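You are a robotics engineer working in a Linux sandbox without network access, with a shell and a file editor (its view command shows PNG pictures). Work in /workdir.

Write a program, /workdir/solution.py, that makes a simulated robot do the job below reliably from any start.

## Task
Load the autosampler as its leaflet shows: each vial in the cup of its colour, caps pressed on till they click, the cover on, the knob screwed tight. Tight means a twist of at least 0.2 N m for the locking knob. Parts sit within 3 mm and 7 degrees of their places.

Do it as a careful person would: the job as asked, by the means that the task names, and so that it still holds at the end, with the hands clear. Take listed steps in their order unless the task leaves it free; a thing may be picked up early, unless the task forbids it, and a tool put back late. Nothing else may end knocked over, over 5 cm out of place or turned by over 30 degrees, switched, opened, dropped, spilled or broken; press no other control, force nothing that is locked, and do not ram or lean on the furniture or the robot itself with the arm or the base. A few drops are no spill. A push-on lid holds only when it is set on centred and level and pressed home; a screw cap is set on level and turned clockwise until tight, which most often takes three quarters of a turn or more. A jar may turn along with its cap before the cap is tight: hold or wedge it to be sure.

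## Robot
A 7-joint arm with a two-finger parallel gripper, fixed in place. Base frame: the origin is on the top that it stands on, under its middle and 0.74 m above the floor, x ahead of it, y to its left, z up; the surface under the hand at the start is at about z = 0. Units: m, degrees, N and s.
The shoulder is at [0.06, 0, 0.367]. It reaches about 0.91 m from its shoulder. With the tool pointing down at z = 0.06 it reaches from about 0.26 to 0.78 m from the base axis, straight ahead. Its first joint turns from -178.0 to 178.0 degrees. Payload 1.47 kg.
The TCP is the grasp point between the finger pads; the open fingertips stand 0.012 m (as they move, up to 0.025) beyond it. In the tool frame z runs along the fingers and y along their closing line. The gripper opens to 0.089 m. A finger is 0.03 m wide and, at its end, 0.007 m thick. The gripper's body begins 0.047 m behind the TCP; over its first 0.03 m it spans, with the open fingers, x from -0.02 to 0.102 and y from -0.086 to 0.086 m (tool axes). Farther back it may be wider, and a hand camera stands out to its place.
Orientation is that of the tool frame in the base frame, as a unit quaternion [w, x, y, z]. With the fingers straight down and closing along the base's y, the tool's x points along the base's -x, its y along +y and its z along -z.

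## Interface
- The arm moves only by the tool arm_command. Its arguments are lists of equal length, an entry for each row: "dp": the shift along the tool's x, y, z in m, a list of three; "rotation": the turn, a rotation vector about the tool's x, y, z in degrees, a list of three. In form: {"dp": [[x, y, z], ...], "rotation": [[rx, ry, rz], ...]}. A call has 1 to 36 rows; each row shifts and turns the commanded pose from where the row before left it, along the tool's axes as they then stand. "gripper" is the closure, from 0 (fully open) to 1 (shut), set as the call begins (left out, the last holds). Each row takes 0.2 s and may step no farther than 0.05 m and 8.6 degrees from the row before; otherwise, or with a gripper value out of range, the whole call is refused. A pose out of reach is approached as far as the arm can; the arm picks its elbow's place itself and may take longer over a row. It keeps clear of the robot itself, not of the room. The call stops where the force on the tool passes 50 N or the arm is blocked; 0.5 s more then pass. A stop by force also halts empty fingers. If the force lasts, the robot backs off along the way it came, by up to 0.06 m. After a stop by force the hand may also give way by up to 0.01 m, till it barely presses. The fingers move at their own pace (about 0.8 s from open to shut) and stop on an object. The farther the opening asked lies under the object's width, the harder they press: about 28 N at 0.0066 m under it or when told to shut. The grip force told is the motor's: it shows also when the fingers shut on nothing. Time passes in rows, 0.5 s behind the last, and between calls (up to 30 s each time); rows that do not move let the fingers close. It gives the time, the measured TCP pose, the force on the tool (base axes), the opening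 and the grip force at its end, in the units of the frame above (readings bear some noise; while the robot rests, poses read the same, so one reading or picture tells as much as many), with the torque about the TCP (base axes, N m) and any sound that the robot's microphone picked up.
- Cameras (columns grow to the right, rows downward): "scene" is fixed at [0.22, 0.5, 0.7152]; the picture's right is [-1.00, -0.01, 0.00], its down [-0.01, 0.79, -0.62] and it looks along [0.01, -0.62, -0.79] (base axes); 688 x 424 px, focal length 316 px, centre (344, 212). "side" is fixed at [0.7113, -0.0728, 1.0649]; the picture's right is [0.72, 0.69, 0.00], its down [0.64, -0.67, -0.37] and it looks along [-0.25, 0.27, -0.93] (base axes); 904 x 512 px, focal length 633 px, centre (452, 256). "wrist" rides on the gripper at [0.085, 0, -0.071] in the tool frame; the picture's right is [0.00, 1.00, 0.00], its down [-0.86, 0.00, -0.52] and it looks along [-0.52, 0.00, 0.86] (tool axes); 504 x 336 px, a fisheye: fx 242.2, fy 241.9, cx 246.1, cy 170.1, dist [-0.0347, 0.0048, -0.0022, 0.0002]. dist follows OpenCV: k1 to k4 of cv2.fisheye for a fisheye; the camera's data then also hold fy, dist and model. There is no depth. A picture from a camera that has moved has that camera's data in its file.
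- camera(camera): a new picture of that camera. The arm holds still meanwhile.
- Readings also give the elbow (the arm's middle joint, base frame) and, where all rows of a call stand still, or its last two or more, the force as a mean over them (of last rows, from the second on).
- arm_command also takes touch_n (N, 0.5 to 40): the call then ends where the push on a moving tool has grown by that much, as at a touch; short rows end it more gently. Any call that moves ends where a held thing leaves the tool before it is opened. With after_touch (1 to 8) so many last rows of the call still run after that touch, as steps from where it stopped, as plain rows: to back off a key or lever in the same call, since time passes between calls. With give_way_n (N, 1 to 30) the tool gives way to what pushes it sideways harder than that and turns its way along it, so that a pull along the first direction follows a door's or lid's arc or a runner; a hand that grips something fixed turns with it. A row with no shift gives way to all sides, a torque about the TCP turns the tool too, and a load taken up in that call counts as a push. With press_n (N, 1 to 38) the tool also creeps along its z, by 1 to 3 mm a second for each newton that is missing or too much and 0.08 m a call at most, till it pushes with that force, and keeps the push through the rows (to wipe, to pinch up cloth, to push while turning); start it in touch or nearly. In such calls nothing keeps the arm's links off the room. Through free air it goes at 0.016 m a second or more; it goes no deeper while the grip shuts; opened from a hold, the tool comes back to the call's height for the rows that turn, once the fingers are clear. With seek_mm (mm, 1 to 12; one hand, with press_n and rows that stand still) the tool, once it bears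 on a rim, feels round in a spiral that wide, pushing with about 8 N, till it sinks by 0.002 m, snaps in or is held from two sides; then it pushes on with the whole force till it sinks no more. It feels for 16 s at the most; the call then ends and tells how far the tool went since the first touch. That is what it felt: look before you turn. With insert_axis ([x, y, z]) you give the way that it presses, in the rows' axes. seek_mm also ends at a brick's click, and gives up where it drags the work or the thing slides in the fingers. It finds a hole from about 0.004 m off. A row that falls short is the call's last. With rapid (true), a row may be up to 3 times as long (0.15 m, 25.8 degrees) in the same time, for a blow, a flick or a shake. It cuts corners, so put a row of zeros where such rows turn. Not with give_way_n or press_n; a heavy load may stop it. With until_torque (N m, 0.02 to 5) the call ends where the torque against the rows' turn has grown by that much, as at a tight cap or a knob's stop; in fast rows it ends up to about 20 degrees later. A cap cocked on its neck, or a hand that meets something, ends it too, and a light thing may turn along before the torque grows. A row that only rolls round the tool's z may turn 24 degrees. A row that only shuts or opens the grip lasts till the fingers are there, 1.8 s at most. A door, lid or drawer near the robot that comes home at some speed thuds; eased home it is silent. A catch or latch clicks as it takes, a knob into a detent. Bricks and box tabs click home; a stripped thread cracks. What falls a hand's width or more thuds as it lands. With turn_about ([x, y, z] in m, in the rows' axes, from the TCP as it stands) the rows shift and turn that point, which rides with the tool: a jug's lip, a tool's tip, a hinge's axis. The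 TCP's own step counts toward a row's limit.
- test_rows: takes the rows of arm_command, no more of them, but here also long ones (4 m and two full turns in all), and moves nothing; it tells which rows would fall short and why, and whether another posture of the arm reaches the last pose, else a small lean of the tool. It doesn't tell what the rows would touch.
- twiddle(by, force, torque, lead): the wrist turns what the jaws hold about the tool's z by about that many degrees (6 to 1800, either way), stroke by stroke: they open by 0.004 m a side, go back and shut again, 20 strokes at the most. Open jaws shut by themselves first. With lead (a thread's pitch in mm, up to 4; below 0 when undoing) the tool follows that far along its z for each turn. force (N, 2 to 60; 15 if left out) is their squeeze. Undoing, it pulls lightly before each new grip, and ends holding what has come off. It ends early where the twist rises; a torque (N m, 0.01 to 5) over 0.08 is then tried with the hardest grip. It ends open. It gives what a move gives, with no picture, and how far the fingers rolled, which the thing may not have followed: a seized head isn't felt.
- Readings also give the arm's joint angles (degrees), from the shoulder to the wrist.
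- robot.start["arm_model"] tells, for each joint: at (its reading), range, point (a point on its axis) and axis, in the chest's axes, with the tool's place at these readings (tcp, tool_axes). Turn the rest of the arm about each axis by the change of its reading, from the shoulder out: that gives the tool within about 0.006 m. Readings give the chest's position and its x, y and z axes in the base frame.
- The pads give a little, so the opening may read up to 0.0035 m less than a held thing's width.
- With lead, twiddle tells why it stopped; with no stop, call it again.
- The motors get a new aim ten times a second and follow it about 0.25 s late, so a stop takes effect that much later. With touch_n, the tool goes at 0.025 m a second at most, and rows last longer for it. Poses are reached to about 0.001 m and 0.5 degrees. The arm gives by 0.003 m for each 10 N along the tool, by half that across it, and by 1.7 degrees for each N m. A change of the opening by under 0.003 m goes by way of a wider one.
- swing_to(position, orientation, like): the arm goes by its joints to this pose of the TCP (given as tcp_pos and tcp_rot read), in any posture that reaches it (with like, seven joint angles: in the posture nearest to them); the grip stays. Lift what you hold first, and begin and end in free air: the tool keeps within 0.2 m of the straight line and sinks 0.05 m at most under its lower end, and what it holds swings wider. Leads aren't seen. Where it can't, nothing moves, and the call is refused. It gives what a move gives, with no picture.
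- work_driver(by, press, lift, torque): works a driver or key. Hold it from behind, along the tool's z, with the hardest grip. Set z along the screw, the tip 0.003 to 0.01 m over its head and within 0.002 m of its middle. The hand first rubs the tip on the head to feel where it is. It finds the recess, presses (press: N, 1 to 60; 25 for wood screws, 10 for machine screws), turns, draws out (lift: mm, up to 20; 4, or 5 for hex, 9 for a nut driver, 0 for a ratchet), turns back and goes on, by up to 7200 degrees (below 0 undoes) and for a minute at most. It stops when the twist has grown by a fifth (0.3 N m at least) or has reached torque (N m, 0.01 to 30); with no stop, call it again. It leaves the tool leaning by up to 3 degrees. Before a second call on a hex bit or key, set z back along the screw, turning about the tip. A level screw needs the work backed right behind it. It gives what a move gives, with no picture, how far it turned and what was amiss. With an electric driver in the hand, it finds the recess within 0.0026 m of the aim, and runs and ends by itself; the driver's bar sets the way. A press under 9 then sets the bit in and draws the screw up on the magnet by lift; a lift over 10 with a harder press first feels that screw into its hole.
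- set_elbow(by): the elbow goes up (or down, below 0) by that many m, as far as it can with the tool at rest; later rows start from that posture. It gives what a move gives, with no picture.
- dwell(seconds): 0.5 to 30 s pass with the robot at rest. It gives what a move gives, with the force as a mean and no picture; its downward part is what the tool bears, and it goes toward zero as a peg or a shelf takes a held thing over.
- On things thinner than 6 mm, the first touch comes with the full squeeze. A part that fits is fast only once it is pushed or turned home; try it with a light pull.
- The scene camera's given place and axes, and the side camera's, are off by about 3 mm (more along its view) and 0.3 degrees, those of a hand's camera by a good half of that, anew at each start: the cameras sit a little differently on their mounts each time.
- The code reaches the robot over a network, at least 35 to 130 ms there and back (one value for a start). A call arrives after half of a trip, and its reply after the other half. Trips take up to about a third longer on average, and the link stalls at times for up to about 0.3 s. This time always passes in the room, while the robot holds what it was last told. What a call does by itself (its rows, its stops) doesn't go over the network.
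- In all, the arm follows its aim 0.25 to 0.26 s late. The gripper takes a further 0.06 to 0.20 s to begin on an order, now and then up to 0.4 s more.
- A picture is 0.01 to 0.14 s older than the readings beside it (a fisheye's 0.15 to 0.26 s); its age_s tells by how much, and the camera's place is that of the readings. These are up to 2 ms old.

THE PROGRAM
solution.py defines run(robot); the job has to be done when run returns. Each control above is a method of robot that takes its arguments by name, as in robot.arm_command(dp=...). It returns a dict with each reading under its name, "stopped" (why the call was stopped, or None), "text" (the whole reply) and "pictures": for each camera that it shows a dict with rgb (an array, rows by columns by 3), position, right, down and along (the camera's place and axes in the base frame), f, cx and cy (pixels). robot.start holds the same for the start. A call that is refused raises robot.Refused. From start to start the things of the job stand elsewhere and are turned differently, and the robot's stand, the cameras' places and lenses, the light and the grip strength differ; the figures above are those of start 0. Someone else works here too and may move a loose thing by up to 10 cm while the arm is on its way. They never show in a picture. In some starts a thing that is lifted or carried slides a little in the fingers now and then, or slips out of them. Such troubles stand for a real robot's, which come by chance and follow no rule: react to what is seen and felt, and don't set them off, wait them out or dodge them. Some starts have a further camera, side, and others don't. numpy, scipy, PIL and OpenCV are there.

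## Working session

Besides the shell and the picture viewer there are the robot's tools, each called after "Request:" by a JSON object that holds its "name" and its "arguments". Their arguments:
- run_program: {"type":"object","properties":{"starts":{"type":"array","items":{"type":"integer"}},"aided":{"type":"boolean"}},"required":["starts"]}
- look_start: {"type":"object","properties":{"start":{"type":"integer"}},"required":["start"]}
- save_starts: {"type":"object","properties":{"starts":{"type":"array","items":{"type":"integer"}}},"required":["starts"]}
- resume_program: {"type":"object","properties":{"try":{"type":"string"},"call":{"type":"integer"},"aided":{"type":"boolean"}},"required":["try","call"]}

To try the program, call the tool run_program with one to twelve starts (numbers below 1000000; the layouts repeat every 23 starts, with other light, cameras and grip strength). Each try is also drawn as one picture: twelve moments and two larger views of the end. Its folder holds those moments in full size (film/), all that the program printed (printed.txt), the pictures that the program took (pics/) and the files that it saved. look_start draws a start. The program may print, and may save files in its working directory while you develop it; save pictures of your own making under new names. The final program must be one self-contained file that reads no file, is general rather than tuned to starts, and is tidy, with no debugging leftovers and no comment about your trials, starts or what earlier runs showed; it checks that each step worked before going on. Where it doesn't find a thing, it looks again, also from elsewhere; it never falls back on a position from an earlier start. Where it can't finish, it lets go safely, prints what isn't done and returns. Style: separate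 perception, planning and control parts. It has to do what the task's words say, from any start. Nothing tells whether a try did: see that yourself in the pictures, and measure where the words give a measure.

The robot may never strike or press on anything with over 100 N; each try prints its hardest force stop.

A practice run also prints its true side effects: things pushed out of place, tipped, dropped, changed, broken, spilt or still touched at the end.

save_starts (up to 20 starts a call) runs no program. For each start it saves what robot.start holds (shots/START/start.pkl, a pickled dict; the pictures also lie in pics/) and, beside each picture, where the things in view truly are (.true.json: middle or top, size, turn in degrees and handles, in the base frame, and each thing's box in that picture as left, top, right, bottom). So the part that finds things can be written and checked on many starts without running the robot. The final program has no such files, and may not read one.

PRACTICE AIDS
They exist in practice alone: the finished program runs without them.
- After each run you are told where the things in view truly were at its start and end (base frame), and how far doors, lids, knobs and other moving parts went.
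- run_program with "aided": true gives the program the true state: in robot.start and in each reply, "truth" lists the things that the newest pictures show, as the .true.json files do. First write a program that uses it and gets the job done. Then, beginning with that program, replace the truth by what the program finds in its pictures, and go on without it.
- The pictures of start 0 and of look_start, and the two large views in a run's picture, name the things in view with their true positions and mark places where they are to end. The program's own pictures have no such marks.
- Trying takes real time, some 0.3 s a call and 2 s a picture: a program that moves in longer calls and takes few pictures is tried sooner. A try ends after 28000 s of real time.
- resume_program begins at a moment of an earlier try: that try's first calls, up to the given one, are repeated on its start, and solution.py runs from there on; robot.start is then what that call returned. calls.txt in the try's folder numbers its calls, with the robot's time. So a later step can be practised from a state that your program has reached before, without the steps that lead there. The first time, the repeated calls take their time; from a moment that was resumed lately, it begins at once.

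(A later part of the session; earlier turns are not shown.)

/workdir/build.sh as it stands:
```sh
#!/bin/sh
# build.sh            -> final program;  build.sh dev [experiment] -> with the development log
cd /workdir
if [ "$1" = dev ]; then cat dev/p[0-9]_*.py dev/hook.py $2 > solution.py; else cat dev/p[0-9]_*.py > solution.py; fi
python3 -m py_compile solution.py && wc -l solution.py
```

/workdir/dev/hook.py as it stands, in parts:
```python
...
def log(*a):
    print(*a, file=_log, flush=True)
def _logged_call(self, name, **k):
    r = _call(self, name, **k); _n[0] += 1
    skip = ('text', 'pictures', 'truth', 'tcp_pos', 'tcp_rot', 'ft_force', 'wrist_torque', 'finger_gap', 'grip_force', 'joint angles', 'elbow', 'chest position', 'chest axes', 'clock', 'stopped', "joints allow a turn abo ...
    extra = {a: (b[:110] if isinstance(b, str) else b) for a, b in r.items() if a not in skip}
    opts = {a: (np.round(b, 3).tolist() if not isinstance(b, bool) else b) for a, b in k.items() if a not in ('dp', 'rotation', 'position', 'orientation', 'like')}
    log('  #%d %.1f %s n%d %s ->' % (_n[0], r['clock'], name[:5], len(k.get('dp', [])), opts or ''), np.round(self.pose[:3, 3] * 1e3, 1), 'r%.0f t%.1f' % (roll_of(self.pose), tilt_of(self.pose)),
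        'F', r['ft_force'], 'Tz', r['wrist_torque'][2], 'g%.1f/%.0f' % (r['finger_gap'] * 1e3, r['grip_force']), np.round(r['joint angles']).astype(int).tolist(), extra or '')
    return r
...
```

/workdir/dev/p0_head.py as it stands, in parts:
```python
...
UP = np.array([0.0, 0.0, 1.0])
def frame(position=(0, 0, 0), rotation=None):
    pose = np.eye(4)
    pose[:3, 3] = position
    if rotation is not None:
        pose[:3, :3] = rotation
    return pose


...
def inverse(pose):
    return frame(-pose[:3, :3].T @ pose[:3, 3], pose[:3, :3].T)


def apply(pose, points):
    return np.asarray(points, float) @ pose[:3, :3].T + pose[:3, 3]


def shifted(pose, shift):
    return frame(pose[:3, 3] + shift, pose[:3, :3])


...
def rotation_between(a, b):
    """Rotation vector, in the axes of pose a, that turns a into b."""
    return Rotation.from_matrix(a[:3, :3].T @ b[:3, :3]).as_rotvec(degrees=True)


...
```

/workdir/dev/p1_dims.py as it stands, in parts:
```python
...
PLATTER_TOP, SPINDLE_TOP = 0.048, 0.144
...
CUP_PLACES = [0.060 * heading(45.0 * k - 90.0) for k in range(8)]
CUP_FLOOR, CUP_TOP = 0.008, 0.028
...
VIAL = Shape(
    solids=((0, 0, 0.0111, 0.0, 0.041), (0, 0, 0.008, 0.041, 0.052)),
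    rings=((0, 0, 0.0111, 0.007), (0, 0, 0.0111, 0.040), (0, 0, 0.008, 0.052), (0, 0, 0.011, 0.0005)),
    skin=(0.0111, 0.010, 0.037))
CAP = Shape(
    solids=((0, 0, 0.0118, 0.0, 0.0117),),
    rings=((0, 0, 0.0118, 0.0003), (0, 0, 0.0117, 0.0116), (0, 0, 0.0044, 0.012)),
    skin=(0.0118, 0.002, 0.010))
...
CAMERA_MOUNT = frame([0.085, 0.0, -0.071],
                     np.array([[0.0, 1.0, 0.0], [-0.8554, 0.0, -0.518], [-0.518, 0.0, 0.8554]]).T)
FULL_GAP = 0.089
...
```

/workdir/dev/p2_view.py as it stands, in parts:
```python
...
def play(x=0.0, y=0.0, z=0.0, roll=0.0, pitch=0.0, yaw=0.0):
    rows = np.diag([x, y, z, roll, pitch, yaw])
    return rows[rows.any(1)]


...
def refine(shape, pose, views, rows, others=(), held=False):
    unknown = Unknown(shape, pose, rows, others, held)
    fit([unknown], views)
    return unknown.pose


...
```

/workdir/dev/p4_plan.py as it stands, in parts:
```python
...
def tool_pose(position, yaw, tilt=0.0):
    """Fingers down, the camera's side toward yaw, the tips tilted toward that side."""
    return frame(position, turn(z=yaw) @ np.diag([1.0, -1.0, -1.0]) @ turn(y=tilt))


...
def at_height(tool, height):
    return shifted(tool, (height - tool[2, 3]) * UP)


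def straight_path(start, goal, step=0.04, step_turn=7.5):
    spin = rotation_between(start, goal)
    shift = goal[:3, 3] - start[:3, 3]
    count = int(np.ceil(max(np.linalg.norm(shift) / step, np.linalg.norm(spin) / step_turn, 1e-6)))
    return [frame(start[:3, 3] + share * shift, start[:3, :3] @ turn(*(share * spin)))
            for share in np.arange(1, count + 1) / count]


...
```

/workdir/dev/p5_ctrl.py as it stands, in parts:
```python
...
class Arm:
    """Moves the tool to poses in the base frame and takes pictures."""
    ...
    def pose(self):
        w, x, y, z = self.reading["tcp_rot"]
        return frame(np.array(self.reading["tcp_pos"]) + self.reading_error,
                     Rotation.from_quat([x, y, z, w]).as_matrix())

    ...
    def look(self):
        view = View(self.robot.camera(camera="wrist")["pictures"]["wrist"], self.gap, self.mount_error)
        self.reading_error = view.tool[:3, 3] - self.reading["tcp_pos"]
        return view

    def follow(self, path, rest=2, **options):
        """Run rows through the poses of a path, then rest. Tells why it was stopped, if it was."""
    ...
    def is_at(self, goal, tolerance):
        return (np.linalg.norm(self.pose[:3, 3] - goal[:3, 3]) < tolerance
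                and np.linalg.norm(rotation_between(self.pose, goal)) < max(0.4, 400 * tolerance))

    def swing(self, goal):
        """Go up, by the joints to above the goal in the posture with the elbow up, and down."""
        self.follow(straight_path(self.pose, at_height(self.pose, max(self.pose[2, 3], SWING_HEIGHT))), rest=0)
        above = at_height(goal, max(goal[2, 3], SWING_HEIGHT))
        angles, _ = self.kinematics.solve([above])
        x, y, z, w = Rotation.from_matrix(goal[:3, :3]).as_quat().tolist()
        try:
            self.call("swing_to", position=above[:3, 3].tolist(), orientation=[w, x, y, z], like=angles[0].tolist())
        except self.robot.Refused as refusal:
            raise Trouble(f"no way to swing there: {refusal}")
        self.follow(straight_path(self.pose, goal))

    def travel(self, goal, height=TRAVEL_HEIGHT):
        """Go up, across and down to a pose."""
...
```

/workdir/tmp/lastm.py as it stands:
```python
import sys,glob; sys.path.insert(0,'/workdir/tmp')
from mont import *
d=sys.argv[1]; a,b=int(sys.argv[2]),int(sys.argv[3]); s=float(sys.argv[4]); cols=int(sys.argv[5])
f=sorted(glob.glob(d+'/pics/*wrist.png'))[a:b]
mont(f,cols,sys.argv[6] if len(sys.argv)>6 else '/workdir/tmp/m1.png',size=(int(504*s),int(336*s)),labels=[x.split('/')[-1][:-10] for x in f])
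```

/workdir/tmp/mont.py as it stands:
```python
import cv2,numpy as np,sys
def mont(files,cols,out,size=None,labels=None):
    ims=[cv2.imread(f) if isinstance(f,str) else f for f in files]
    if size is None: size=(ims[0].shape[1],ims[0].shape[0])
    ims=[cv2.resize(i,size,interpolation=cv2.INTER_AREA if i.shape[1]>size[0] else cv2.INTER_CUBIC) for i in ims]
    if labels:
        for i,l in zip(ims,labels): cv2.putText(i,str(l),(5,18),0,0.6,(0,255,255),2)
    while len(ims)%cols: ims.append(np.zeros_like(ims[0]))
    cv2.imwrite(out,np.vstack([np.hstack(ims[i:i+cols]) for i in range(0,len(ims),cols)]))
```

```bash
cd /workdir; cat >> dev/p5_ctrl.py <<'E'
E
python3 - <<'E'
s=open('/workdir/dev/p5_ctrl.py').read()
s=s.replace('''    def swing(self, goal):''','''    def settle(self, goal, tolerance=0.0004):
        for _ in range(5):
            if self.is_at(goal, tolerance):
                break
            self.follow(straight_path(self.pose, goal))

    def set_gap(self, gap):
        self.follow([], rest=1, gripper=float(np.clip(1.0 - gap / FULL_GAP, 0.0, 1.0)))

    def swing(self, goal):''')
open('/workdir/dev/p5_ctrl.py','w').write(s)
E
cat > dev/e5.py <<'E'
def T(arm): log('      TEXT', arm.reading['text'][:900].replace('\n', ' | '))
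def run(robot):
    arm = Arm(robot)
    arm.mount_error = frame(CAMERA_MOUNT[:3,:3].T @ np.array([0.0015, 0.0002, -0.001]))
    S = frame([0.4509, 0.3253, 0])
    C = np.array([0.2456, 0.3506, 0.006])
    g = tool_pose(C + 0.058 * UP, 50)
    arm.travel(shifted(g, 0.08 * UP)); arm.look()
    arm.set_gap(0.05)
    arm.settle(shifted(g, 0.04 * UP)); arm.look()
    arm.follow(straight_path(arm.pose, g), touch_n=5); arm.settle(g); arm.look()
    arm.set_gap(0.0); T(arm); arm.look()
    held = inverse(arm.pose) @ frame(C)
    arm.follow(straight_path(arm.pose, shifted(g, 0.03 * UP)), rest=4); arm.look()
    top = S @ frame([0, 0, SPINDLE_TOP + 0.008]) @ inverse(held)
    arm.travel(top, height=top[2, 3] + 0.01); arm.settle(top); arm.look()
    for k in range(6):
        r = arm.follow(straight_path(arm.pose, shifted(top, -0.02 * (k + 1) * UP), step=0.01), touch_n=6); T(arm); arm.look()
        if r: break
    arm.set_gap(0.05); arm.look()
    arm.follow(straight_path(arm.pose, at_height(arm.pose, 0.2))); arm.look()
E
sh build.sh dev dev/e5.py
```

```text
839 solution.py
```

Request:
{"name": "run_program", "arguments": {"starts": [0]}}

```text
start 0: the program ran to its end; ended at 49 s after 45 calls; force stops 0; side effects: none; picture: runs/011_start0/film.png
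truly, at the start (base frame, m): vial carousel middle [0.245, 0.35, 0.039], turned 0.0 degrees; blank vial middle [0.526, 0.092, 0.026], turned -23.0 degrees; standard vial middle [0.372, 0.205, 0.032], turned -40.0 degrees; autosampler vial middle [0.131, 0.327, 0.032], turned -22.0 degrees; autosampler vial middle [0.442, 0.055, 0.026], turned -131.0 degrees; autosampler vial middle [0.335, 0.024, 0.026], turned 71.0 degrees; autosampler vial middle [0.292, 0.094, 0.026], turned 136.0 degrees; autosampler vial middle [0.07, 0.334, 0.026], turned 125.0 degrees; standard vial middle [0.257, 0.193, 0.032], turned -118.0 degrees; carousel cover middle [0.645, 0.35, 0.015], turned 0.0 degrees; snap cap middle [0.633, 0.095, 0.006], turned 106.0 degrees; snap cap middle [0.36, 0.159, 0.012], turned -79.0 degrees; snap cap middle [0.513, 0.199, 0.012], turned 115.0 degrees; snap cap middle [0.585, 0.221, 0.012], turned -174.0 degrees; snap cap middle [0.673, 0.219, 0.012], turned 100.0 degrees; snap cap middle [0.558, 0.178, 0.012], turned -53.0 degrees
truly, at the end (base frame, m): vial carousel middle [0.45, 0.325, 0.081], turned 0.0 degrees; blank vial middle [0.526, 0.092, 0.026], turned -23.0 degrees; standard vial middle [0.372, 0.205, 0.032], turned -40.0 degrees; autosampler vial middle [0.131, 0.327, 0.032], turned -22.0 degrees; autosampler vial middle [0.442, 0.055, 0.026], turned -131.0 degrees; autosampler vial middle [0.335, 0.024, 0.026], turned 71.0 degrees; autosampler vial middle [0.292, 0.094, 0.026], turned 136.0 degrees; autosampler vial middle [0.07, 0.334, 0.026], turned 125.0 degrees; standard vial middle [0.257, 0.193, 0.032], turned -118.0 degrees; carousel cover middle [0.645, 0.35, 0.015], turned 0.0 degrees; snap cap middle [0.633, 0.095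, 0.006], turned 106.0 degrees; snap cap middle [0.36, 0.159, 0.012], turned -79.0 degrees; snap cap middle [0.513, 0.199, 0.012], turned 115.0 degrees; snap cap middle [0.585, 0.221, 0.012], turned -174.0 degrees; snap cap middle [0.673, 0.219, 0.012], turned 100.0 degrees; snap cap middle [0.558, 0.178, 0.012], turned -53.0 degrees
```

```bash
cd /workdir; cut -c1-420 runs/011_start0/log.txt | awk '/TEXT/{n++; if(n>1 && n<7) next} {print}'; python3 tmp/lastm.py runs/011_start0 1 16 0.8 4
```

```text
  #1 0.8 arm_c n1  -> [454.5 -88.1 351.6] r-167 t0.0 F [0.2, -0.2, 0.4] Tz 0.0 g88.8/0 [-100, -50, 65, 123, 45, 86, 130] {'mean force': [-0.1, -0.16, -0.19]}
  #2 4.7 swing n0  -> [245.  351.  279.4] r-12 t-0.3 F [0.4, 0.2, -1.1] Tz -0.01 g88.8/0 [60, -10, 2, 136, 0, 54, 12] 
  #3 6.5 arm_c n6  -> [247.5 349.1 142.7] r-12 t0.2 F [0.7, 0.6, 0.1] Tz -0.02 g88.8/0 [58, 7, 3, 144, 0, 28, 12] {'mean force': [0.11, 0.43, -0.4]}
  #4 picture 1
  #5 7.9 arm_c n1 {'gripper': 0.438} -> [248.1 349.2 142.3] r-12 t0.2 F [0.3, -0.6, 0.6] Tz -0.01 g50.0/0 [58, 7, 3, 145, 0, 28, 12] {'mean force': [-0.18, -0.05, -0.04]}
  #6 9.1 arm_c n3  -> [245.7 351.9 104.4] r-12 t0.2 F [0.6, -0.4, 0.8] Tz 0.02 g50.0/0 [59, 14, 3, 144, -2, 22, 13] {'mean force': [-0.05, 0.4, -0.77]}
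  #7 10.3 arm_c n3  -> [245.  350.9 104.1] r-13 t-0.1 F [0.5, 0.0, 0.9] Tz 0.01 g50.0/0 [59, 14, 3, 144, -2, 22, 14] {'mean force': [-0.22, 0.01, -0.05]}
  #8 11.4 arm_c n3  -> [244.9 350.9 104. ] r-12 t-0.1 F [-1.2, -0.6, -0.4] Tz 0.02 g50.0/0 [59, 14, 3, 144, -2, 22, 14] {'mean force': [0.14, -0.33, 0.24]}
  #9 12.6 arm_c n3  -> [245.9 350.6 104.8] r-12 t0.2 F [0.4, 1.2, -0.3] Tz 0.01 g50.0/0 [59, 13, 3, 145, -2, 22, 13] {'mean force': [-0.21, 0.17, -0.11]}
  #10 13.8 arm_c n3  -> [244.5 350.1 103.5] r-12 t-0.0 F [0.5, -0.1, 0.1] Tz -0.01 g50.0/0 [59, 14, 3, 144, -2, 22, 14] {'mean force': [-0.03, 0.01, -0.22]}
  #11 picture 2
  #12 16.4 arm_c n3 {'touch_n': 5} -> [246.2 349.6  64.8] r-12 t-0.0 F [-0.2, 0.2, 0.4] Tz -0.01 g50.0/0 [59, 21, 2, 144, -3, 16, 14] {'mean force': [0.15, 0.21, -0.13]}
  #13 17.6 arm_c n3  -> [245.7 351.3  64.8] r-12 t0.1 F [0.0, -0.3, 0.3] Tz -0.01 g50.0/0 [59, 21, 3, 144, -3, 15, 14] {'mean force': [-0.15, 0.16, -0.27]}
  #14 18.8 arm_c n3  -> [245.8 351.3  63.6] r-12 t-0.2 F [0.1, -0.6, 0.4] Tz 0.04 g50.0/0 [59, 21, 2, 143, -3, 16, 14] {'mean force': [-0.12, 0.13, 0.08]}
  #15 20.0 arm_c n3  -> [245.8 350.3  63.7] r-12 t-0.2 F [-0.1, -0.2, -0.6] Tz 0.04 g50.0/0 [59, 21, 2, 143, -3, 16, 15] {'mean force': [0.28, 0.19, -0.3]}
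  #16 21.2 arm_c n3  -> [245.1 349.9  64.2] r-12 t0.1 F [0.3, -0.4, -0.4] Tz 0.03 g50.0/0 [59, 21, 3, 144, -3, 15, 14] {'mean force': [-0.07, 0.32, 0.0]}
  #17 22.4 arm_c n3  -> [245.3 351.1  64. ] r-12 t-0.2 F [-0.3, -0.4, -0.2] Tz -0.01 g50.0/0 [59, 21, 2, 143, -3, 16, 15] {'mean force': [0.33, 0.05, -0.06]}
  #18 picture 3
  #19 24.1 arm_c n1 {'gripper': 1.0} -> [245.6 351.1  64.3] r-12 t-0.2 F [0.1, 0.9, -0.1] Tz -0.07 g33.6/28 [59, 21, 2, 143, -3, 16, 15] {'mean force': [0.22, -0.22, 0.46]}
      TEXT clock: 24.1 | tcp_pos: [0.245, 0.3505, 0.0644] | tcp_rot: [0.001, 0.907, 0.422, -0.001] | ft_force: [0.1, 0.9, -0.1] | mean force: [0.22, -0.22, 0.46] | wrist_torque: [0.16, 0.1, -0.07] | finger_gap: 0.0336 | grip_force: 28.1 | joint angles: [59.4, 21.3, 2.3, 143.3, -3.3, 15.7, 14.8] | elbow: [0.1372, 0.1337, 0.6194] | joints allow a turn about the tool's z of: [210.0, -230.0] | chest position: [-0.0, 0.0,
  #20 picture 4
  #21 25.8 arm_c n5  -> [243.9 352.2  93.1] r-13 t0.3 F [-0.3, 0.3, -1.9] Tz -0.01 g33.6/28 [59, 16, 3, 144, -3, 20, 15] {'mean force': [0.01, -0.31, -2.33]}
  #22 picture 5
  #23 29.1 arm_c n13  -> [452.1 323.2 209.1] r11 t0.0 F [-0.2, 0.3, -2.2] Tz 0.04 g33.6/28 [47, 16, -8, 118, 3, 47, -13] {'mean force': [0.25, -0.06, -2.52]}
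  #24 30.2 arm_c n3  -> [451.6 327.3 210.8] r10 t-0.4 F [0.1, 0.0, -3.1] Tz 0.01 g33.6/28 [47, 16, -8, 117, 2, 48, -12] {'mean force': [0.0, 0.26, -2.55]}
  #25 31.4 arm_c n3  -> [450.7 326.3 210.7] r10 t0.0 F [0.0, 0.4, -2.5] Tz 0.01 g33.6/28 [47, 16, -8, 118, 3, 47, -12] {'mean force': [0.36, -0.05, -2.59]}
  #26 32.6 arm_c n3  -> [450.7 326.3 210.7] r10 t0.0 F [-0.6, 0.3, -2.3] Tz 0.02 g33.6/28 [47, 16, -8, 118, 3, 47, -12] {'mean force': [0.02, 0.24, -2.79]}
  #27 33.8 arm_c n3  -> [451.7 326.2 210.7] r10 t-0.3 F [-0.3, -0.5, -2.9] Tz -0.02 g33.6/28 [47, 16, -8, 117, 3, 48, -12] {'mean force': [0.26, -0.08, -2.52]}
  #28 34.9 arm_c n3  -> [450.7 325.7 209.7] r10 t-0.4 F [0.4, 0.3, -1.8] Tz 0.02 g33.6/28 [47, 16, -8, 117, 2, 47, -12] {'mean force': [0.02, -0.09, -2.54]}
  #29 picture 6
  #30 36.8 arm_c n4 {'touch_n': 6} -> [451.  326.8 189.8] r10 t-0.1 F [-0.2, -0.1, -2.0] Tz -0.01 g33.6/28 [47, 18, -7, 118, 3, 44, -12] {'mean force': [-0.01, -0.09, -2.56]}
  #31 picture 7
  #32 38.6 arm_c n4 {'touch_n': 6} -> [450.7 325.2 171.3] r10 t0.0 F [-0.5, -0.2, -2.4] Tz 0.02 g33.6/27 [47, 20, -7, 119, 4, 41, -12] {'mean force': [0.35, -0.05, -2.74]}
  #33 picture 8
  #34 40.6 arm_c n5 {'touch_n': 6} -> [451.3 325.1 150.7] r10 t-0.1 F [0.0, 2.1, -2.0] Tz 0.0 g33.6/28 [46, 22, -7, 120, 4, 38, -13] {'mean force': [0.02, 1.88, -2.93]}
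  #35 picture 9
  #36 42.5 arm_c n5 {'touch_n': 6} -> [450.6 325.5 130.6] r10 t-0.0 F [2.4, 1.1, -1.9] Tz 0.0 g33.6/28 [46, 25, -6, 120, 4, 36, -13] {'mean force': [1.76, 1.63, -1.89]}
  #37 picture 10
  #38 44.4 arm_c n5 {'touch_n': 6} -> [451.3 325.9 109.9] r10 t-0.5 F [0.6, -2.5, -1.3] Tz 0.01 g33.6/28 [45, 28, -6, 119, 5, 34, -14] {'mean force': [1.05, -2.7, -1.95]}
  #39 picture 11
  #40 45.6 arm_c n4 {'touch_n': 6} -> [450.9 326.  106.8] r10 t-0.5 F [2.3, -2.0, -1.8] Tz 0.0 g33.6/28 [45, 28, -6, 119, 5, 33, -13] {'stopped in row 2': "the force on the tool changed by as much as was asked; the commanded pose now lies on the row's line, as far a"}
      TEXT clock: 45.6 | tcp_pos: [0.4502, 0.3255, 0.1067] | tcp_rot: [0.002, 0.907, 0.421, -0.004] | ft_force: [2.3, -2.0, -1.8] | wrist_torque: [-0.02, -0.05, 0.0] | finger_gap: 0.0336 | grip_force: 27.7 | joint angles: [45.4, 28.2, -5.5, 119.2, 4.7, 33.2, -13.2] | elbow: [0.1939, 0.1328, 0.5988] | joints allow a turn about the tool's z of: [220.0, -200.0] | chest position: [-0.0, 0.0, 0.3669] | chest axes: [[1.0, 
  #41 picture 12
  #42 46.9 arm_c n1 {'gripper': 0.438} -> [449.7 328.5 106.1] r10 t-0.5 F [-0.2, 0.8, -0.4] Tz 0.01 g50.5/0 [46, 28, -5, 119, 5, 33, -13] {'mean force': [0.45, -0.78, -0.12]}
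  #43 picture 13
  #44 48.5 arm_c n5  -> [451.6 326.7 201.3] r10 t-0.3 F [0.2, 0.0, 0.1] Tz -0.02 g50.5/0 [46, 17, -6, 117, 2, 46, -12] {'mean force': [-0.05, -0.13, -0.13]}
  #45 picture 14
```

View /workdir/tmp/m1.png

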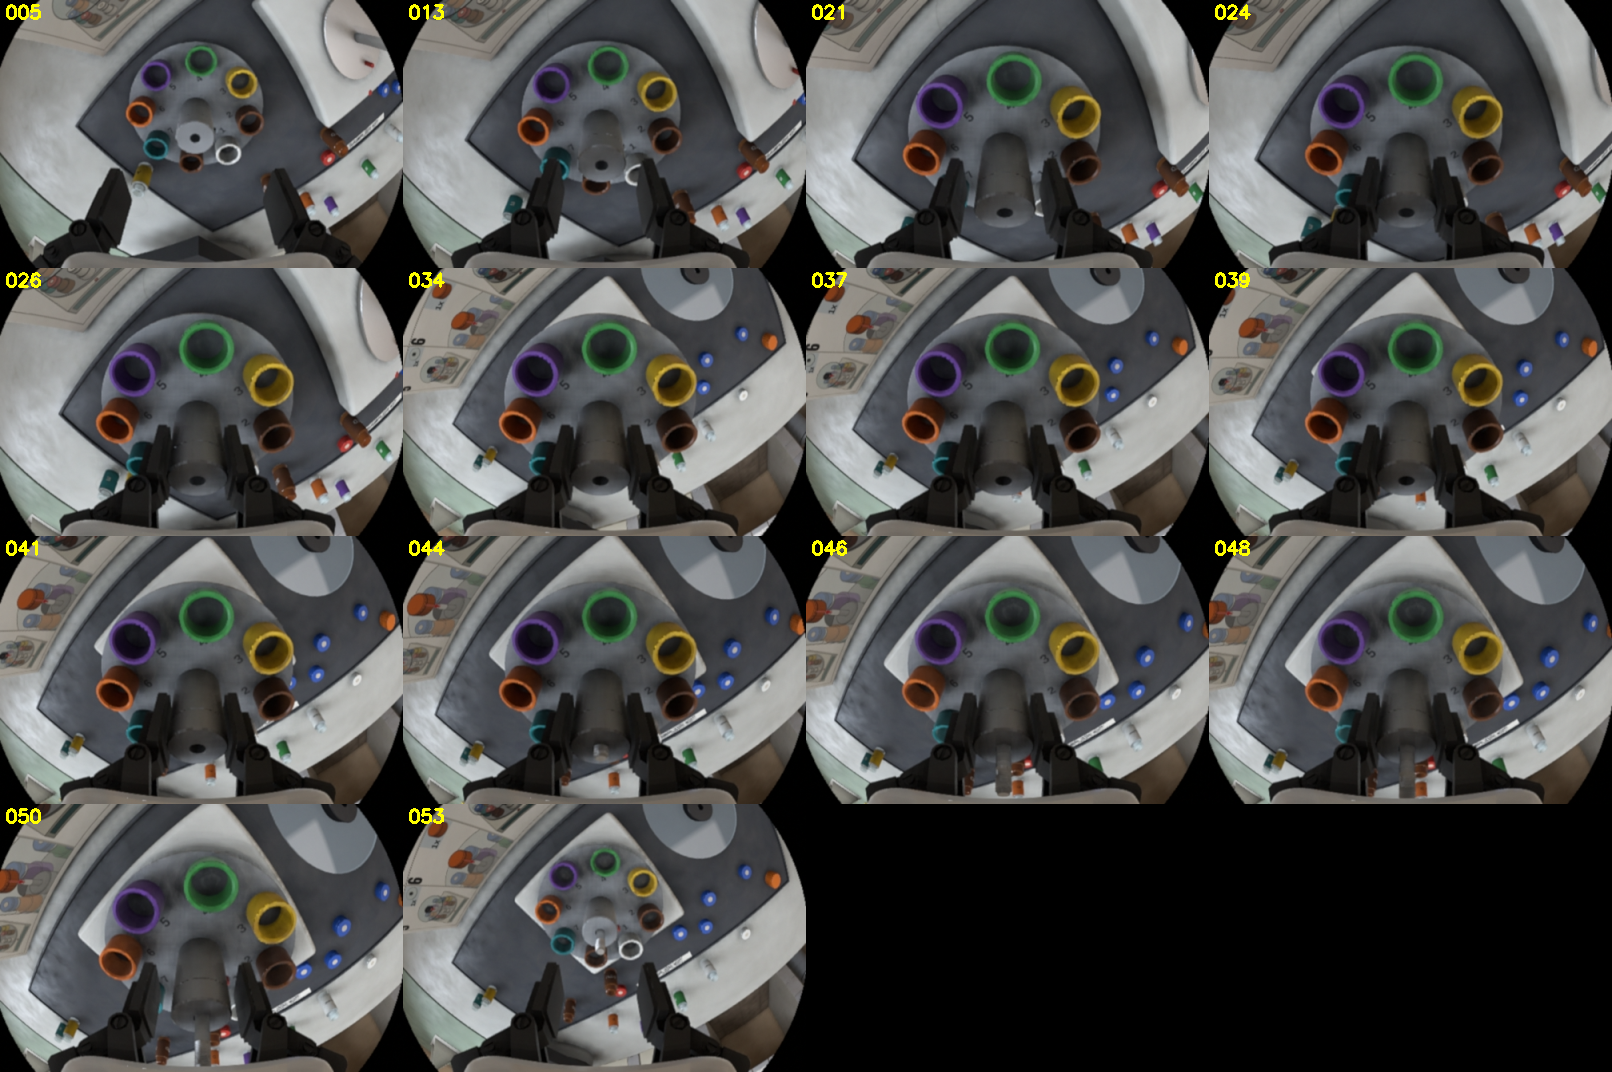

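```bash
cd /workdir; python3 - <<'E'
s=open('/workdir/dev/p5_ctrl.py').read()
a=s.index("    def settle("); b=s.index("    def set_gap(")
s=s[:a]+'''    def aim_for(self, goal):
        """The goal, but with the tool's present turn if that is near enough, as turning adds scatter."""
        near = np.linalg.norm(rotation_between(self.pose, goal)) < 0.6
        return frame(goal[:3, 3], self.pose[:3, :3]) if near else goal

    def settle(self, goal, tolerance=0.0005):
        for _ in range(4):
            miss = (goal - self.pose)[:3, 3] * (1.0, 1.0, 0.6)
            if np.linalg.norm(miss) < tolerance and np.linalg.norm(rotation_between(self.pose, goal)) < 0.6:
                break
            self.follow(straight_path(self.pose, self.aim_for(goal)))

'''+s[b:]
open('/workdir/dev/p5_ctrl.py','w').write(s)
s=open('/workdir/dev/hook.py').read()
s=s.replace("b[:110]","b[:260]").replace("'F', r['ft_force']","'F', r.get('mean force', r['ft_force'])").replace("'clock', 'stopped',","'clock', 'stopped', 'mean force',").replace(", np.round(r['joint angles']).astype(int).tolist(), extra",", 'q3=%d' % r['joint angles'][2], extra")
open('/workdir/dev/hook.py','w').write(s)
E
cat > dev/e6.py <<'E'
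def run(robot):
    arm = Arm(robot)
    arm.mount_error = frame(CAMERA_MOUNT[:3,:3].T @ np.array([0.0015, 0.0002, -0.001])); arm.look()
    S = frame([0.4509, 0.3253, 0])
    V = np.array([0.3727, 0.2054, 0.006])
    g = tool_pose(V + 0.049 * UP, 45)
    arm.set_gap(0.04)
    arm.travel(shifted(g, 0.06 * UP)); v = arm.look()
    P = refine(VIAL, frame(V), [v], play(.002, .002)); log('vial', P[:3, 3]); g = tool_pose(P[:3, 3] + 0.049 * UP, 45)
    arm.follow(straight_path(arm.pose, g), touch_n=5); arm.settle(g); arm.look()
    arm.set_gap(0.0); arm.look()
    held = inverse(arm.pose) @ frame(P[:3, 3]); log('held', held[:3, 3])
    cup = apply(S, CUP_PLACES[1]) + (PLATTER_TOP + CUP_TOP + 0.005) * UP
    top = tool_pose(cup, -45); top = shifted(top, -top[:3, :3] @ held[:3, 3])
    arm.travel(top); arm.look()
    for off in (0, 0.001, 0.002, -0.002, 0.003):
        log('OFFSET', off)
        goal = shifted(top, top[:3, 0] * off); arm.settle(goal)
        arm.follow(straight_path(arm.pose, shifted(arm.pose, -0.032 * UP), step=0.008), touch_n=4); log('  miss', (arm.pose - top)[:3, 3] * 1e3); arm.look()
        if off != 0.003: arm.follow(straight_path(arm.pose, at_height(arm.pose, top[2, 3])))
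    arm.follow([], rest=3, press_n=10, seek_mm=5); log('  miss', (arm.pose - top)[:3, 3] * 1e3); arm.look()
    arm.set_gap(0.032)
    arm.follow(straight_path(arm.pose, at_height(arm.pose, 0.18))); arm.look()
    # cap
    Cp = np.array([0.3606, 0.1593, 0.006])
    g = tool_pose(Cp + (0.025 + 0.002) * UP, 20)
    arm.set_gap(0.04)
    arm.travel(shifted(g, 0.06 * UP)); v = arm.look()
    P = refine(CAP, frame(Cp), [v], play(.002, .002)); log('cap', P[:3, 3]); g = tool_pose(P[:3, 3] + 0.027 * UP, 20)
    arm.follow(straight_path(arm.pose, g), touch_n=5); arm.settle(g); arm.look()
    arm.set_gap(0.0); arm.look()
    held = inverse(arm.pose) @ frame(P[:3, 3]); log('held', held[:3, 3])
    top = tool_pose(apply(S, CUP_PLACES[1]) + (PLATTER_TOP + CUP_FLOOR + 0.052 + 0.005) * UP, -45); top = shifted(top, -top[:3, :3] @ held[:3, 3])
    arm.travel(top); arm.look()
    for off in (0.004, 0.003, 0.002, -0.002, 0.001, 0):
        log('OFFSET', off)
        goal = shifted(top, top[:3, 0] * off); arm.settle(goal)
        arm.follow(straight_path(arm.pose, shifted(arm.pose, -0.02 * UP), step=0.005), touch_n=3); log('  miss', (arm.pose - top)[:3, 3] * 1e3); arm.look()
        if off != 0: arm.follow(straight_path(arm.pose, at_height(arm.pose, top[2, 3])))
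    for f in (5, 10, 15, 20, 25, 30):
        arm.follow([], rest=5, press_n=f); log('  miss', (arm.pose - top)[:3, 3] * 1e3)
    arm.look()
    arm.set_gap(0.032)
    arm.follow(straight_path(arm.pose, at_height(arm.pose, 0.18))); arm.look()
E
sh build.sh dev dev/e6.py
```

```text
868 solution.py
```

Request:
{"name": "resume_program", "arguments": {"try": "runs/011_start0", "call": 45}}

```text
start 0: the program ran to its end; ended at 176 s after 108 calls; force stops 0; side effects: none; picture: runs/012_start0/film.png
truly, at the start (base frame, m): vial carousel middle [0.245, 0.35, 0.039], turned 0.0 degrees; blank vial middle [0.526, 0.092, 0.026], turned -23.0 degrees; standard vial middle [0.372, 0.205, 0.032], turned -40.0 degrees; autosampler vial middle [0.131, 0.327, 0.032], turned -22.0 degrees; autosampler vial middle [0.442, 0.055, 0.026], turned -131.0 degrees; autosampler vial middle [0.335, 0.024, 0.026], turned 71.0 degrees; autosampler vial middle [0.292, 0.094, 0.026], turned 136.0 degrees; autosampler vial middle [0.07, 0.334, 0.026], turned 125.0 degrees; standard vial middle [0.257, 0.193, 0.032], turned -118.0 degrees; carousel cover middle [0.645, 0.35, 0.015], turned 0.0 degrees; snap cap middle [0.633, 0.095, 0.006], turned 106.0 degrees; snap cap middle [0.36, 0.159, 0.012], turned -79.0 degrees; snap cap middle [0.513, 0.199, 0.012], turned 115.0 degrees; snap cap middle [0.585, 0.221, 0.012], turned -174.0 degrees; snap cap middle [0.673, 0.219, 0.012], turned 100.0 degrees; snap cap middle [0.558, 0.178, 0.012], turned -53.0 degrees
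truly, at the end (base frame, m): vial carousel middle [0.45, 0.325, 0.081], turned 2.0 degrees; blank vial middle [0.526, 0.092, 0.026], turned -23.0 degrees; standard vial middle [0.494, 0.284, 0.082], turned -132.0 degrees; autosampler vial middle [0.131, 0.327, 0.032], turned -22.0 degrees; autosampler vial middle [0.442, 0.055, 0.026], turned -131.0 degrees; autosampler vial middle [0.335, 0.024, 0.026], turned 71.0 degrees; autosampler vial middle [0.292, 0.094, 0.026], turned 136.0 degrees; autosampler vial middle [0.07, 0.334, 0.026], turned 125.0 degrees; standard vial middle [0.257, 0.193, 0.032], turned -118.0 degrees; carousel cover middle [0.645, 0.35, 0.015], turned 0.0 degrees; snap cap middle [0.633, 0.095, 0.006], turned 106.0 degrees; snap cap middle [0.494, 0.284, 0.106], turned -148.0 degrees; snap cap middle [0.513, 0.199, 0.012], turned 115.0 degrees; snap cap middle [0.585, 0.221, 0.012], turned -174.0 degrees; snap cap middle [0.673, 0.219, 0.012], turned 100.0 degrees; snap cap middle [0.558, 0.178, 0.012], turned -53.0 degrees
```

```bash
cd /workdir; grep -v picture runs/012_start0/log.txt | sed 's/the force on the tool changed by as much.*/TOUCH/' | cut -c1-400; ls runs/012_start0/pics/*wrist.png | wc -l; python3 - <<'E'
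import sys,glob; sys.path.insert(0,'/workdir/tmp')
from mont import *
f=sorted(glob.glob('/workdir/runs/012_start0/pics/*wrist.png'))[-24:]
mont([cv2.imread(x)[90:310,140:360] for x in f],6,'/workdir/tmp/m1.png',size=(280,280),labels=[x.split('/')[-1][:-10] for x in f])
E
```

```text
  #2 49.7 arm_c n1 {'gripper': 0.551} -> [451.7 326.8 201.3] r10 t-0.3 F [-0.01, -0.07, 0.06] Tz 0.01 g39.8/0 q3=-6 
  #3 52.3 arm_c n10  -> [371.6 204.5 115.9] r12 t-0.0 F [0.1, 0.18, -0.52] Tz 0.02 g39.8/0 q3=-7 
vial [0.3728 0.2047 0.006 ]
  #5 55.8 arm_c n4 {'touch_n': 5} -> [371.1 203.8  55.4] r12 t-0.0 F [0.25, -0.13, 0.26] Tz -0.03 g39.8/0 q3=-5 
  #6 57.0 arm_c n3  -> [373.8 205.3  54.2] r12 t-0.0 F [0.1, 0.11, -0.45] Tz 0.03 g39.8/0 q3=-5 
  #7 58.2 arm_c n3  -> [373.8 205.4  55.1] r12 t-0.0 F [0.08, -0.01, -0.15] Tz -0.02 g39.8/0 q3=-5 
  #8 59.4 arm_c n3  -> [372.8 205.5  55.3] r12 t-0.0 F [-0.19, -0.17, -0.08] Tz -0.01 g39.8/0 q3=-5 
  #9 60.5 arm_c n3  -> [372.8 204.2  54.3] r12 t-0.0 F [0.02, -0.04, 0.16] Tz 0.01 g39.8/0 q3=-5 
  #11 61.8 arm_c n1 {'gripper': 1.0} -> [372.6 204.5  54.4] r12 t-0.0 F [-0.34, -0.17, 0.3] Tz -0.02 g22.3/28 q3=-5 
held [ 0.0004 -0.0002  0.0485]
  #13 67.1 arm_c n23  -> [494.3 279.4 128.8] r-78 t-0.3 F [0.08, 0.28, -0.56] Tz -0.02 g22.3/28 q3=-11 
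OFFSET 0
  #15 68.5 arm_c n3  -> [493.2 283.5 129.9] r-78 t-0.3 F [-0.27, 0.49, -0.31] Tz -0.01 g22.3/28 q3=-11 
  #16 69.7 arm_c n3  -> [493.2 283.5 129.9] r-78 t-0.3 F [0.11, -0.04, -0.37] Tz 0.01 g22.3/28 q3=-11 
  #17 70.9 arm_c n3  -> [492.3 283.4 129.9] r-78 t-0.3 F [0.25, -0.05, -0.31] Tz 0.02 g22.3/27 q3=-11 
  #18 72.1 arm_c n3  -> [492.4 283.3 128.4] r-78 t-0.3 F [-0.07, 0.12, -0.42] Tz 0.03 g22.3/28 q3=-11 
  #19 74.0 arm_c n6 {'touch_n': 4} -> [493.3 284.9 104.4] r-79 t-0.0 F [0.0, -1.4, 0.2] Tz -0.01 g22.3/28 q3=-11 {'stopped in row 5': "TOUCH
  miss [  0.428    1.8595 -25.0856]
  #21 75.3 arm_c n3  -> [492.9 284.5 129.4] r-79 t-0.0 F [-0.27, -0.08, -0.17] Tz 0.0 g22.3/28 q3=-11 
OFFSET 0.001
  #22 76.5 arm_c n3  -> [493.1 283.5 129.4] r-78 t-0.0 F [0.13, 0.23, -0.1] Tz -0.01 g22.3/28 q3=-11 
  #23 77.7 arm_c n3  -> [494.  282.5 129.3] r-78 t-0.0 F [0.13, 0.12, -0.09] Tz -0.01 g22.3/28 q3=-11 
  #24 78.9 arm_c n6 {'touch_n': 4} -> [494.2 281.2 124.2] r-78 t-0.1 F [0.7, 0.2, 1.6] Tz 0.0 g22.3/28 q3=-11 {'stopped in row 2': "TOUCH
  miss [ 1.3026 -1.8729 -5.3157]
  #26 80.1 arm_c n3  -> [494.8 281.8 130.4] r-78 t-0.1 F [0.11, 0.11, -0.12] Tz 0.0 g22.3/28 q3=-11 
OFFSET 0.002
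  #27 81.3 arm_c n3  -> [494.8 281.8 130.3] r-78 t-0.1 F [0.08, -0.18, -0.1] Tz -0.02 g22.3/28 q3=-11 
  #28 82.5 arm_c n3  -> [493.8 281.8 129.4] r-78 t-0.0 F [0.08, 0.18, -0.17] Tz -0.01 g22.3/28 q3=-11 
  #29 83.7 arm_c n3  -> [495.2 282.  128.6] r-78 t-0.0 F [-0.13, 0.09, 0.0] Tz -0.02 g22.3/28 q3=-11 
  #30 84.8 arm_c n3  -> [493.5 281.7 130. ] r-78 t-0.0 F [-0.02, -0.03, -0.4] Tz 0.03 g22.3/28 q3=-11 
  #31 86.8 arm_c n6 {'touch_n': 4} -> [492.5 281.8 104.3] r-78 t-0.1 F [0.2, 0.8, 0.6] Tz 0.0 g22.3/28 q3=-10 {'stopped in row 5': "TOUCH
  miss [ -0.4181  -1.2608 -25.2039]
  #33 88.1 arm_c n3  -> [491.1 282.5 127.5] r-79 t-0.1 F [-0.14, -0.02, 0.03] Tz -0.01 g22.3/28 q3=-11 
OFFSET -0.002
  #34 89.2 arm_c n3  -> [492.3 284.4 130.5] r-79 t-0.1 F [-0.3, -0.09, -0.21] Tz -0.01 g22.3/28 q3=-11 
  #35 90.4 arm_c n3  -> [491.  285.1 129. ] r-79 t-0.0 F [-0.21, -0.1, -0.49] Tz 0.0 g22.3/28 q3=-11 
  #36 91.6 arm_c n3  -> [492.1 283.8 130. ] r-79 t-0.0 F [-0.06, 0.1, -0.03] Tz -0.01 g22.3/27 q3=-11 
  #37 92.8 arm_c n3  -> [492.  283.9 129.9] r-79 t-0.0 F [-0.4, 0.03, -0.25] Tz -0.01 g22.3/28 q3=-11 
  #38 94.8 arm_c n6 {'touch_n': 4} -> [491.6 283.3 104.3] r-78 t-0.1 F [-0.5, -0.4, 0.6] Tz -0.02 g22.3/28 q3=-10 {'stopped in row 5': "TOUCH
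  miss [ -1.2725   0.1961 -25.1938]
  #40 96.2 arm_c n3  -> [491.5 282.1 129. ] r-78 t-0.0 F [-0.35, -0.14, 0.2] Tz 0.01 g22.3/28 q3=-11 
OFFSET 0.003
  #41 97.3 arm_c n3  -> [494.6 281.4 129.8] r-78 t-0.0 F [0.32, -0.09, -0.44] Tz 0.0 g22.3/28 q3=-11 
  #42 98.5 arm_c n3  -> [495.4 281.5 129.4] r-78 t-0.0 F [0.13, 0.15, -0.35] Tz 0.03 g22.3/28 q3=-11 
  #43 99.7 arm_c n3  -> [495.6 280.5 128.4] r-78 t-0.1 F [0.01, 0.05, -0.12] Tz 0.02 g22.3/28 q3=-11 
  #44 100.9 arm_c n3  -> [494.4 281.5 130.3] r-78 t-0.0 F [0.15, -0.13, -0.38] Tz -0.01 g22.3/28 q3=-11 
  #45 102.2 arm_c n6 {'touch_n': 4} -> [495.1 282.4 123.3] r-78 t-0.2 F [-0.5, 1.4, 1.6] Tz 0.01 g22.3/28 q3=-11 {'stopped in row 2': "TOUCH
  miss [ 2.1966 -0.6345 -6.1939]
  #47 105.8 arm_c n3 {'press_n': 10, 'seek_mm': 5} -> [493.7 282.9 103.7] r-78 t-0.1 F [-2.11, 0.47, 4.68] Tz -0.02 g22.3/28 q3=-10 {'the tool went since the first touch': [-0.0009, 0.0, -0.0179], 'stopped in row 3': 'it sank and bears again, or is held from two sides; the commanded pose is now the measured one'}
  miss [  0.8507  -0.1615 -25.7773]
  #49 107.1 arm_c n1 {'gripper': 0.64} -> [493.7 282.9 104.3] r-78 t-0.0 F [-0.26, -0.09, -0.08] Tz 0.01 g31.6/0 q3=-10 
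  #50 108.5 arm_c n4  -> [491.8 282.1 178.1] r-78 t-0.0 F [-0.56, -0.21, 0.49] Tz 0.0 g31.6/0 q3=-12 
  #52 109.6 arm_c n1 {'gripper': 0.551} -> [491.5 282.5 178.5] r-78 t-0.0 F [-0.12, 0.11, -0.19] Tz 0.0 g39.4/0 q3=-12 
  #53 113.3 arm_c n16  -> [362.5 157.6  95.1] r-7 t0.2 F [0.4, 0.05, -0.53] Tz 0.01 g39.4/0 q3=-11 
cap [0.3601 0.1587 0.006 ]
  #55 116.8 arm_c n4 {'touch_n': 5} -> [359.1 160.   33.3] r-8 t-0.1 F [-0.33, -0.46, 2.57] Tz 0.02 g39.4/0 q3=-3 {'stopped in row 4': "TOUCH
  #56 118.0 arm_c n3  -> [360.1 159.4  33.8] r-8 t-0.1 F [-1.0, 1.06, 1.25] Tz 0.0 g39.2/0 q3=-3 
  #57 119.2 arm_c n3  -> [360.7 157.8  33.2] r-8 t-0.1 F [-0.68, 0.24, 4.79] Tz 0.01 g39.8/1 q3=-4 
  #58 120.4 arm_c n3  -> [360.4 159.   33.6] r-8 t0.0 F [-0.59, 0.24, 4.11] Tz -0.04 g39.2/1 q3=-3 
  #59 121.5 arm_c n3  -> [360.4 159.   33.5] r-8 t0.0 F [0.1, -0.05, 5.72] Tz -0.01 g39.2/1 q3=-4 
  #61 123.0 arm_c n1 {'gripper': 1.0} -> [359.6 158.7  31.2] r-8 t0.0 F [-0.07, -0.07, 2.77] Tz 0.0 g23.6/28 q3=-3 
held [0.0002 0.     0.0251]
  #63 127.3 arm_c n18  -> [495.  283.6 138.8] r-78 t-0.2 F [0.36, 0.34, -0.52] Tz -0.02 g23.6/28 q3=-11 
OFFSET 0.004
  #65 128.5 arm_c n3  -> [495.  279.8 137. ] r-78 t-0.2 F [-0.11, -0.1, 0.01] Tz 0.0 g23.6/28 q3=-11 
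  #66 129.7 arm_c n3  -> [495.1 280.9 138.2] r-78 t-0.2 F [0.11, -0.09, -0.12] Tz -0.01 g23.6/27 q3=-11 
  #67 130.9 arm_c n3  -> [496.1 279.7 137.1] r-78 t-0.2 F [0.16, -0.33, -0.56] Tz 0.0 g23.6/28 q3=-11 
  #68 132.1 arm_c n3  -> [496.2 279.8 139.2] r-78 t-0.2 F [-0.06, 0.1, -0.16] Tz 0.0 g23.6/28 q3=-11 
  #69 133.4 arm_c n7 {'touch_n': 3} -> [497.2 280.  131.5] r-78 t-0.2 F [0.4, 0.1, -0.1] Tz 0.0 g23.6/28 q3=-11 {'stopped in row 4': "TOUCH
  miss [ 3.9726 -3.093  -6.5271]
  #71 134.6 arm_c n3  -> [496.2 279.8 137.3] r-78 t-0.2 F [-0.06, -0.1, 0.13] Tz -0.02 g23.6/28 q3=-11 
OFFSET 0.003
  #72 135.8 arm_c n3  -> [495.3 280.9 137.3] r-78 t-0.2 F [-0.15, -0.09, 0.04] Tz 0.01 g23.6/28 q3=-11 
  #73 137.2 arm_c n7 {'touch_n': 3} -> [495.4 281.3 130.8] r-78 t-0.2 F [-0.6, 0.4, 0.4] Tz 0.03 g23.5/28 q3=-11 {'stopped in row 4': "TOUCH
  miss [ 2.2288 -1.7164 -7.3099]
  #75 138.4 arm_c n3  -> [496.4 280.8 138.2] r-78 t-0.2 F [-0.01, -0.07, 0.4] Tz 0.0 g23.5/28 q3=-11 
OFFSET 0.002
  #76 139.6 arm_c n3  -> [494.5 280.7 138.3] r-78 t-0.2 F [0.13, 0.12, 0.07] Tz 0.01 g23.5/28 q3=-11 
  #77 140.8 arm_c n3  -> [493.5 281.8 138.3] r-78 t-0.2 F [0.12, 0.29, -0.08] Tz 0.01 g23.5/28 q3=-11 
  #78 142.0 arm_c n3  -> [495.4 282.4 138.3] r-78 t-0.2 F [-0.37, -0.03, -0.17] Tz -0.01 g23.5/28 q3=-11 
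  #79 143.2 arm_c n3  -> [494.3 281.1 137.1] r-78 t-0.2 F [0.52, 0.36, -0.24] Tz -0.05 g23.5/28 q3=-11 
  #80 144.5 arm_c n7 {'touch_n': 3} -> [494.3 281.7 130.1] r-78 t-0.2 F [-0.1, 1.0, 0.5] Tz 0.02 g23.5/28 q3=-10 {'stopped in row 4': "TOUCH
  miss [ 1.1105 -1.3116 -7.9902]
  #82 145.8 arm_c n3  -> [493.9 281.7 138.2] r-78 t-0.2 F [-0.14, 0.12, -0.08] Tz 0.01 g23.5/28 q3=-11 
OFFSET -0.002
  #83 146.9 arm_c n3  -> [491.2 284.5 138.2] r-78 t-0.2 F [-0.28, 0.27, -0.32] Tz 0.01 g23.5/28 q3=-11 
  #84 148.1 arm_c n3  -> [492.1 284.5 138. ] r-78 t-0.2 F [0.15, -0.1, 0.02] Tz 0.02 g23.5/28 q3=-11 
  #85 149.8 arm_c n7 {'touch_n': 3} -> [493.  284.2 123.3] r-78 t-0.3 F [-1.1, -0.7, 0.0] Tz -0.01 g23.5/28 q3=-10 {'heard': 'snap', 'stopped in row 6': "TOUCH
  miss [ -0.1869   1.1801 -14.7995]
  #87 151.1 arm_c n3  -> [492.6 285.3 138.3] r-78 t-0.1 F [0.25, -1.77, -0.68] Tz 0.02 g23.5/28 q3=-11 
OFFSET 0.001
  #88 152.3 arm_c n3  -> [494.3 284.1 138.3] r-78 t-0.5 F [-1.69, 0.38, 0.33] Tz 0.01 g23.5/28 q3=-10 
  #89 153.5 arm_c n3  -> [493.8 281.  137.7] r-78 t-0.6 F [-1.47, 2.16, -0.3] Tz 0.03 g23.5/28 q3=-10 
  #90 154.7 arm_c n3  -> [493.6 281.  138.4] r-78 t-0.4 F [-0.97, 1.19, -0.35] Tz -0.01 g23.5/28 q3=-11 
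  #91 155.8 arm_c n3  -> [494.7 282.5 137.3] r-78 t-0.5 F [-2.11, -0.11, 0.06] Tz 0.04 g23.5/28 q3=-11 
  #92 157.6 arm_c n7 {'touch_n': 3} -> [494.3 283.4 123.1] r-78 t-0.3 F [-0.1, 0.3, 0.2] Tz -0.03 g23.5/28 q3=-10 {'stopped in row 6': "TOUCH
  miss [  1.1347   0.3874 -14.9967]
  #94 158.8 arm_c n3  -> [494.3 282.9 138. ] r-78 t-0.3 F [-0.55, -0.2, -0.08] Tz 0.02 g23.5/28 q3=-10 
OFFSET 0
  #95 160.0 arm_c n3  -> [493.8 282.4 138.3] r-78 t-0.2 F [-0.18, 0.78, -0.3] Tz 0.01 g23.5/28 q3=-11 
  #96 161.2 arm_c n3  -> [493.1 283.3 138.2] r-78 t-0.2 F [0.66, -0.22, -0.45] Tz 0.01 g23.5/28 q3=-11 
  #97 162.9 arm_c n7 {'touch_n': 3} -> [492.4 283.5 122.8] r-78 t-0.1 F [0.1, 0.0, 1.3] Tz 0.01 g23.5/28 q3=-10 {'stopped in row 6': "TOUCH
  miss [ -0.7604   0.4244 -15.2843]
  #99 164.6 arm_c n5 {'press_n': 5} -> [492.9 283.8 122.7] r-78 t-0.1 F [-0.74, -0.62, 4.21] Tz 0.0 g23.5/28 q3=-10 
  miss [ -0.2883   0.7122 -15.3408]
  #100 166.1 arm_c n5 {'press_n': 10} -> [494.  284.4 121.9] r-78 t-0.1 F [-1.64, -0.94, 8.95] Tz 0.01 g23.5/28 q3=-10 
  miss [  0.8117   1.3122 -16.1408]
  #101 167.7 arm_c n5 {'press_n': 15} -> [494.4 284.9 121.7] r-78 t-0.1 F [-3.22, -2.23, 14.43] Tz 0.01 g23.5/28 q3=-10 
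  miss [  1.2117   1.8122 -16.3408]
  #102 169.3 arm_c n5 {'press_n': 20} -> [494.8 285.1 121.5] r-78 t-0.1 F [-4.56, -2.77, 18.94] Tz 0.03 g23.5/28 q3=-10 
  miss [  1.6117   2.0122 -16.5408]
  #103 170.9 arm_c n5 {'press_n': 25} -> [495.2 285.  119.9] r-78 t-0.1 F [-6.06, -4.05, 23.21] Tz 0.04 g23.5/28 q3=-10 
  miss [  2.0117   1.9122 -18.1408]
  #104 172.4 arm_c n5 {'press_n': 30} -> [495.4 284.6 113.3] r-78 t-0.1 F [-6.93, -4.7, 26.38] Tz -0.03 g22.9/27 q3=-10 
  miss [  2.2117   1.5122 -24.7408]
  #106 174.4 arm_c n1 {'gripper': 0.64} -> [494.9 284.6 113.7] r-78 t-0.1 F [0.03, -0.23, 0.1] Tz 0.02 g32.2/0 q3=-10 
  #107 175.8 arm_c n4  -> [492.5 283.  167.4] r-78 t-0.0 F [-0.04, -0.4, -0.09] Tz 0.03 g32.2/0 q3=-11 
25
```

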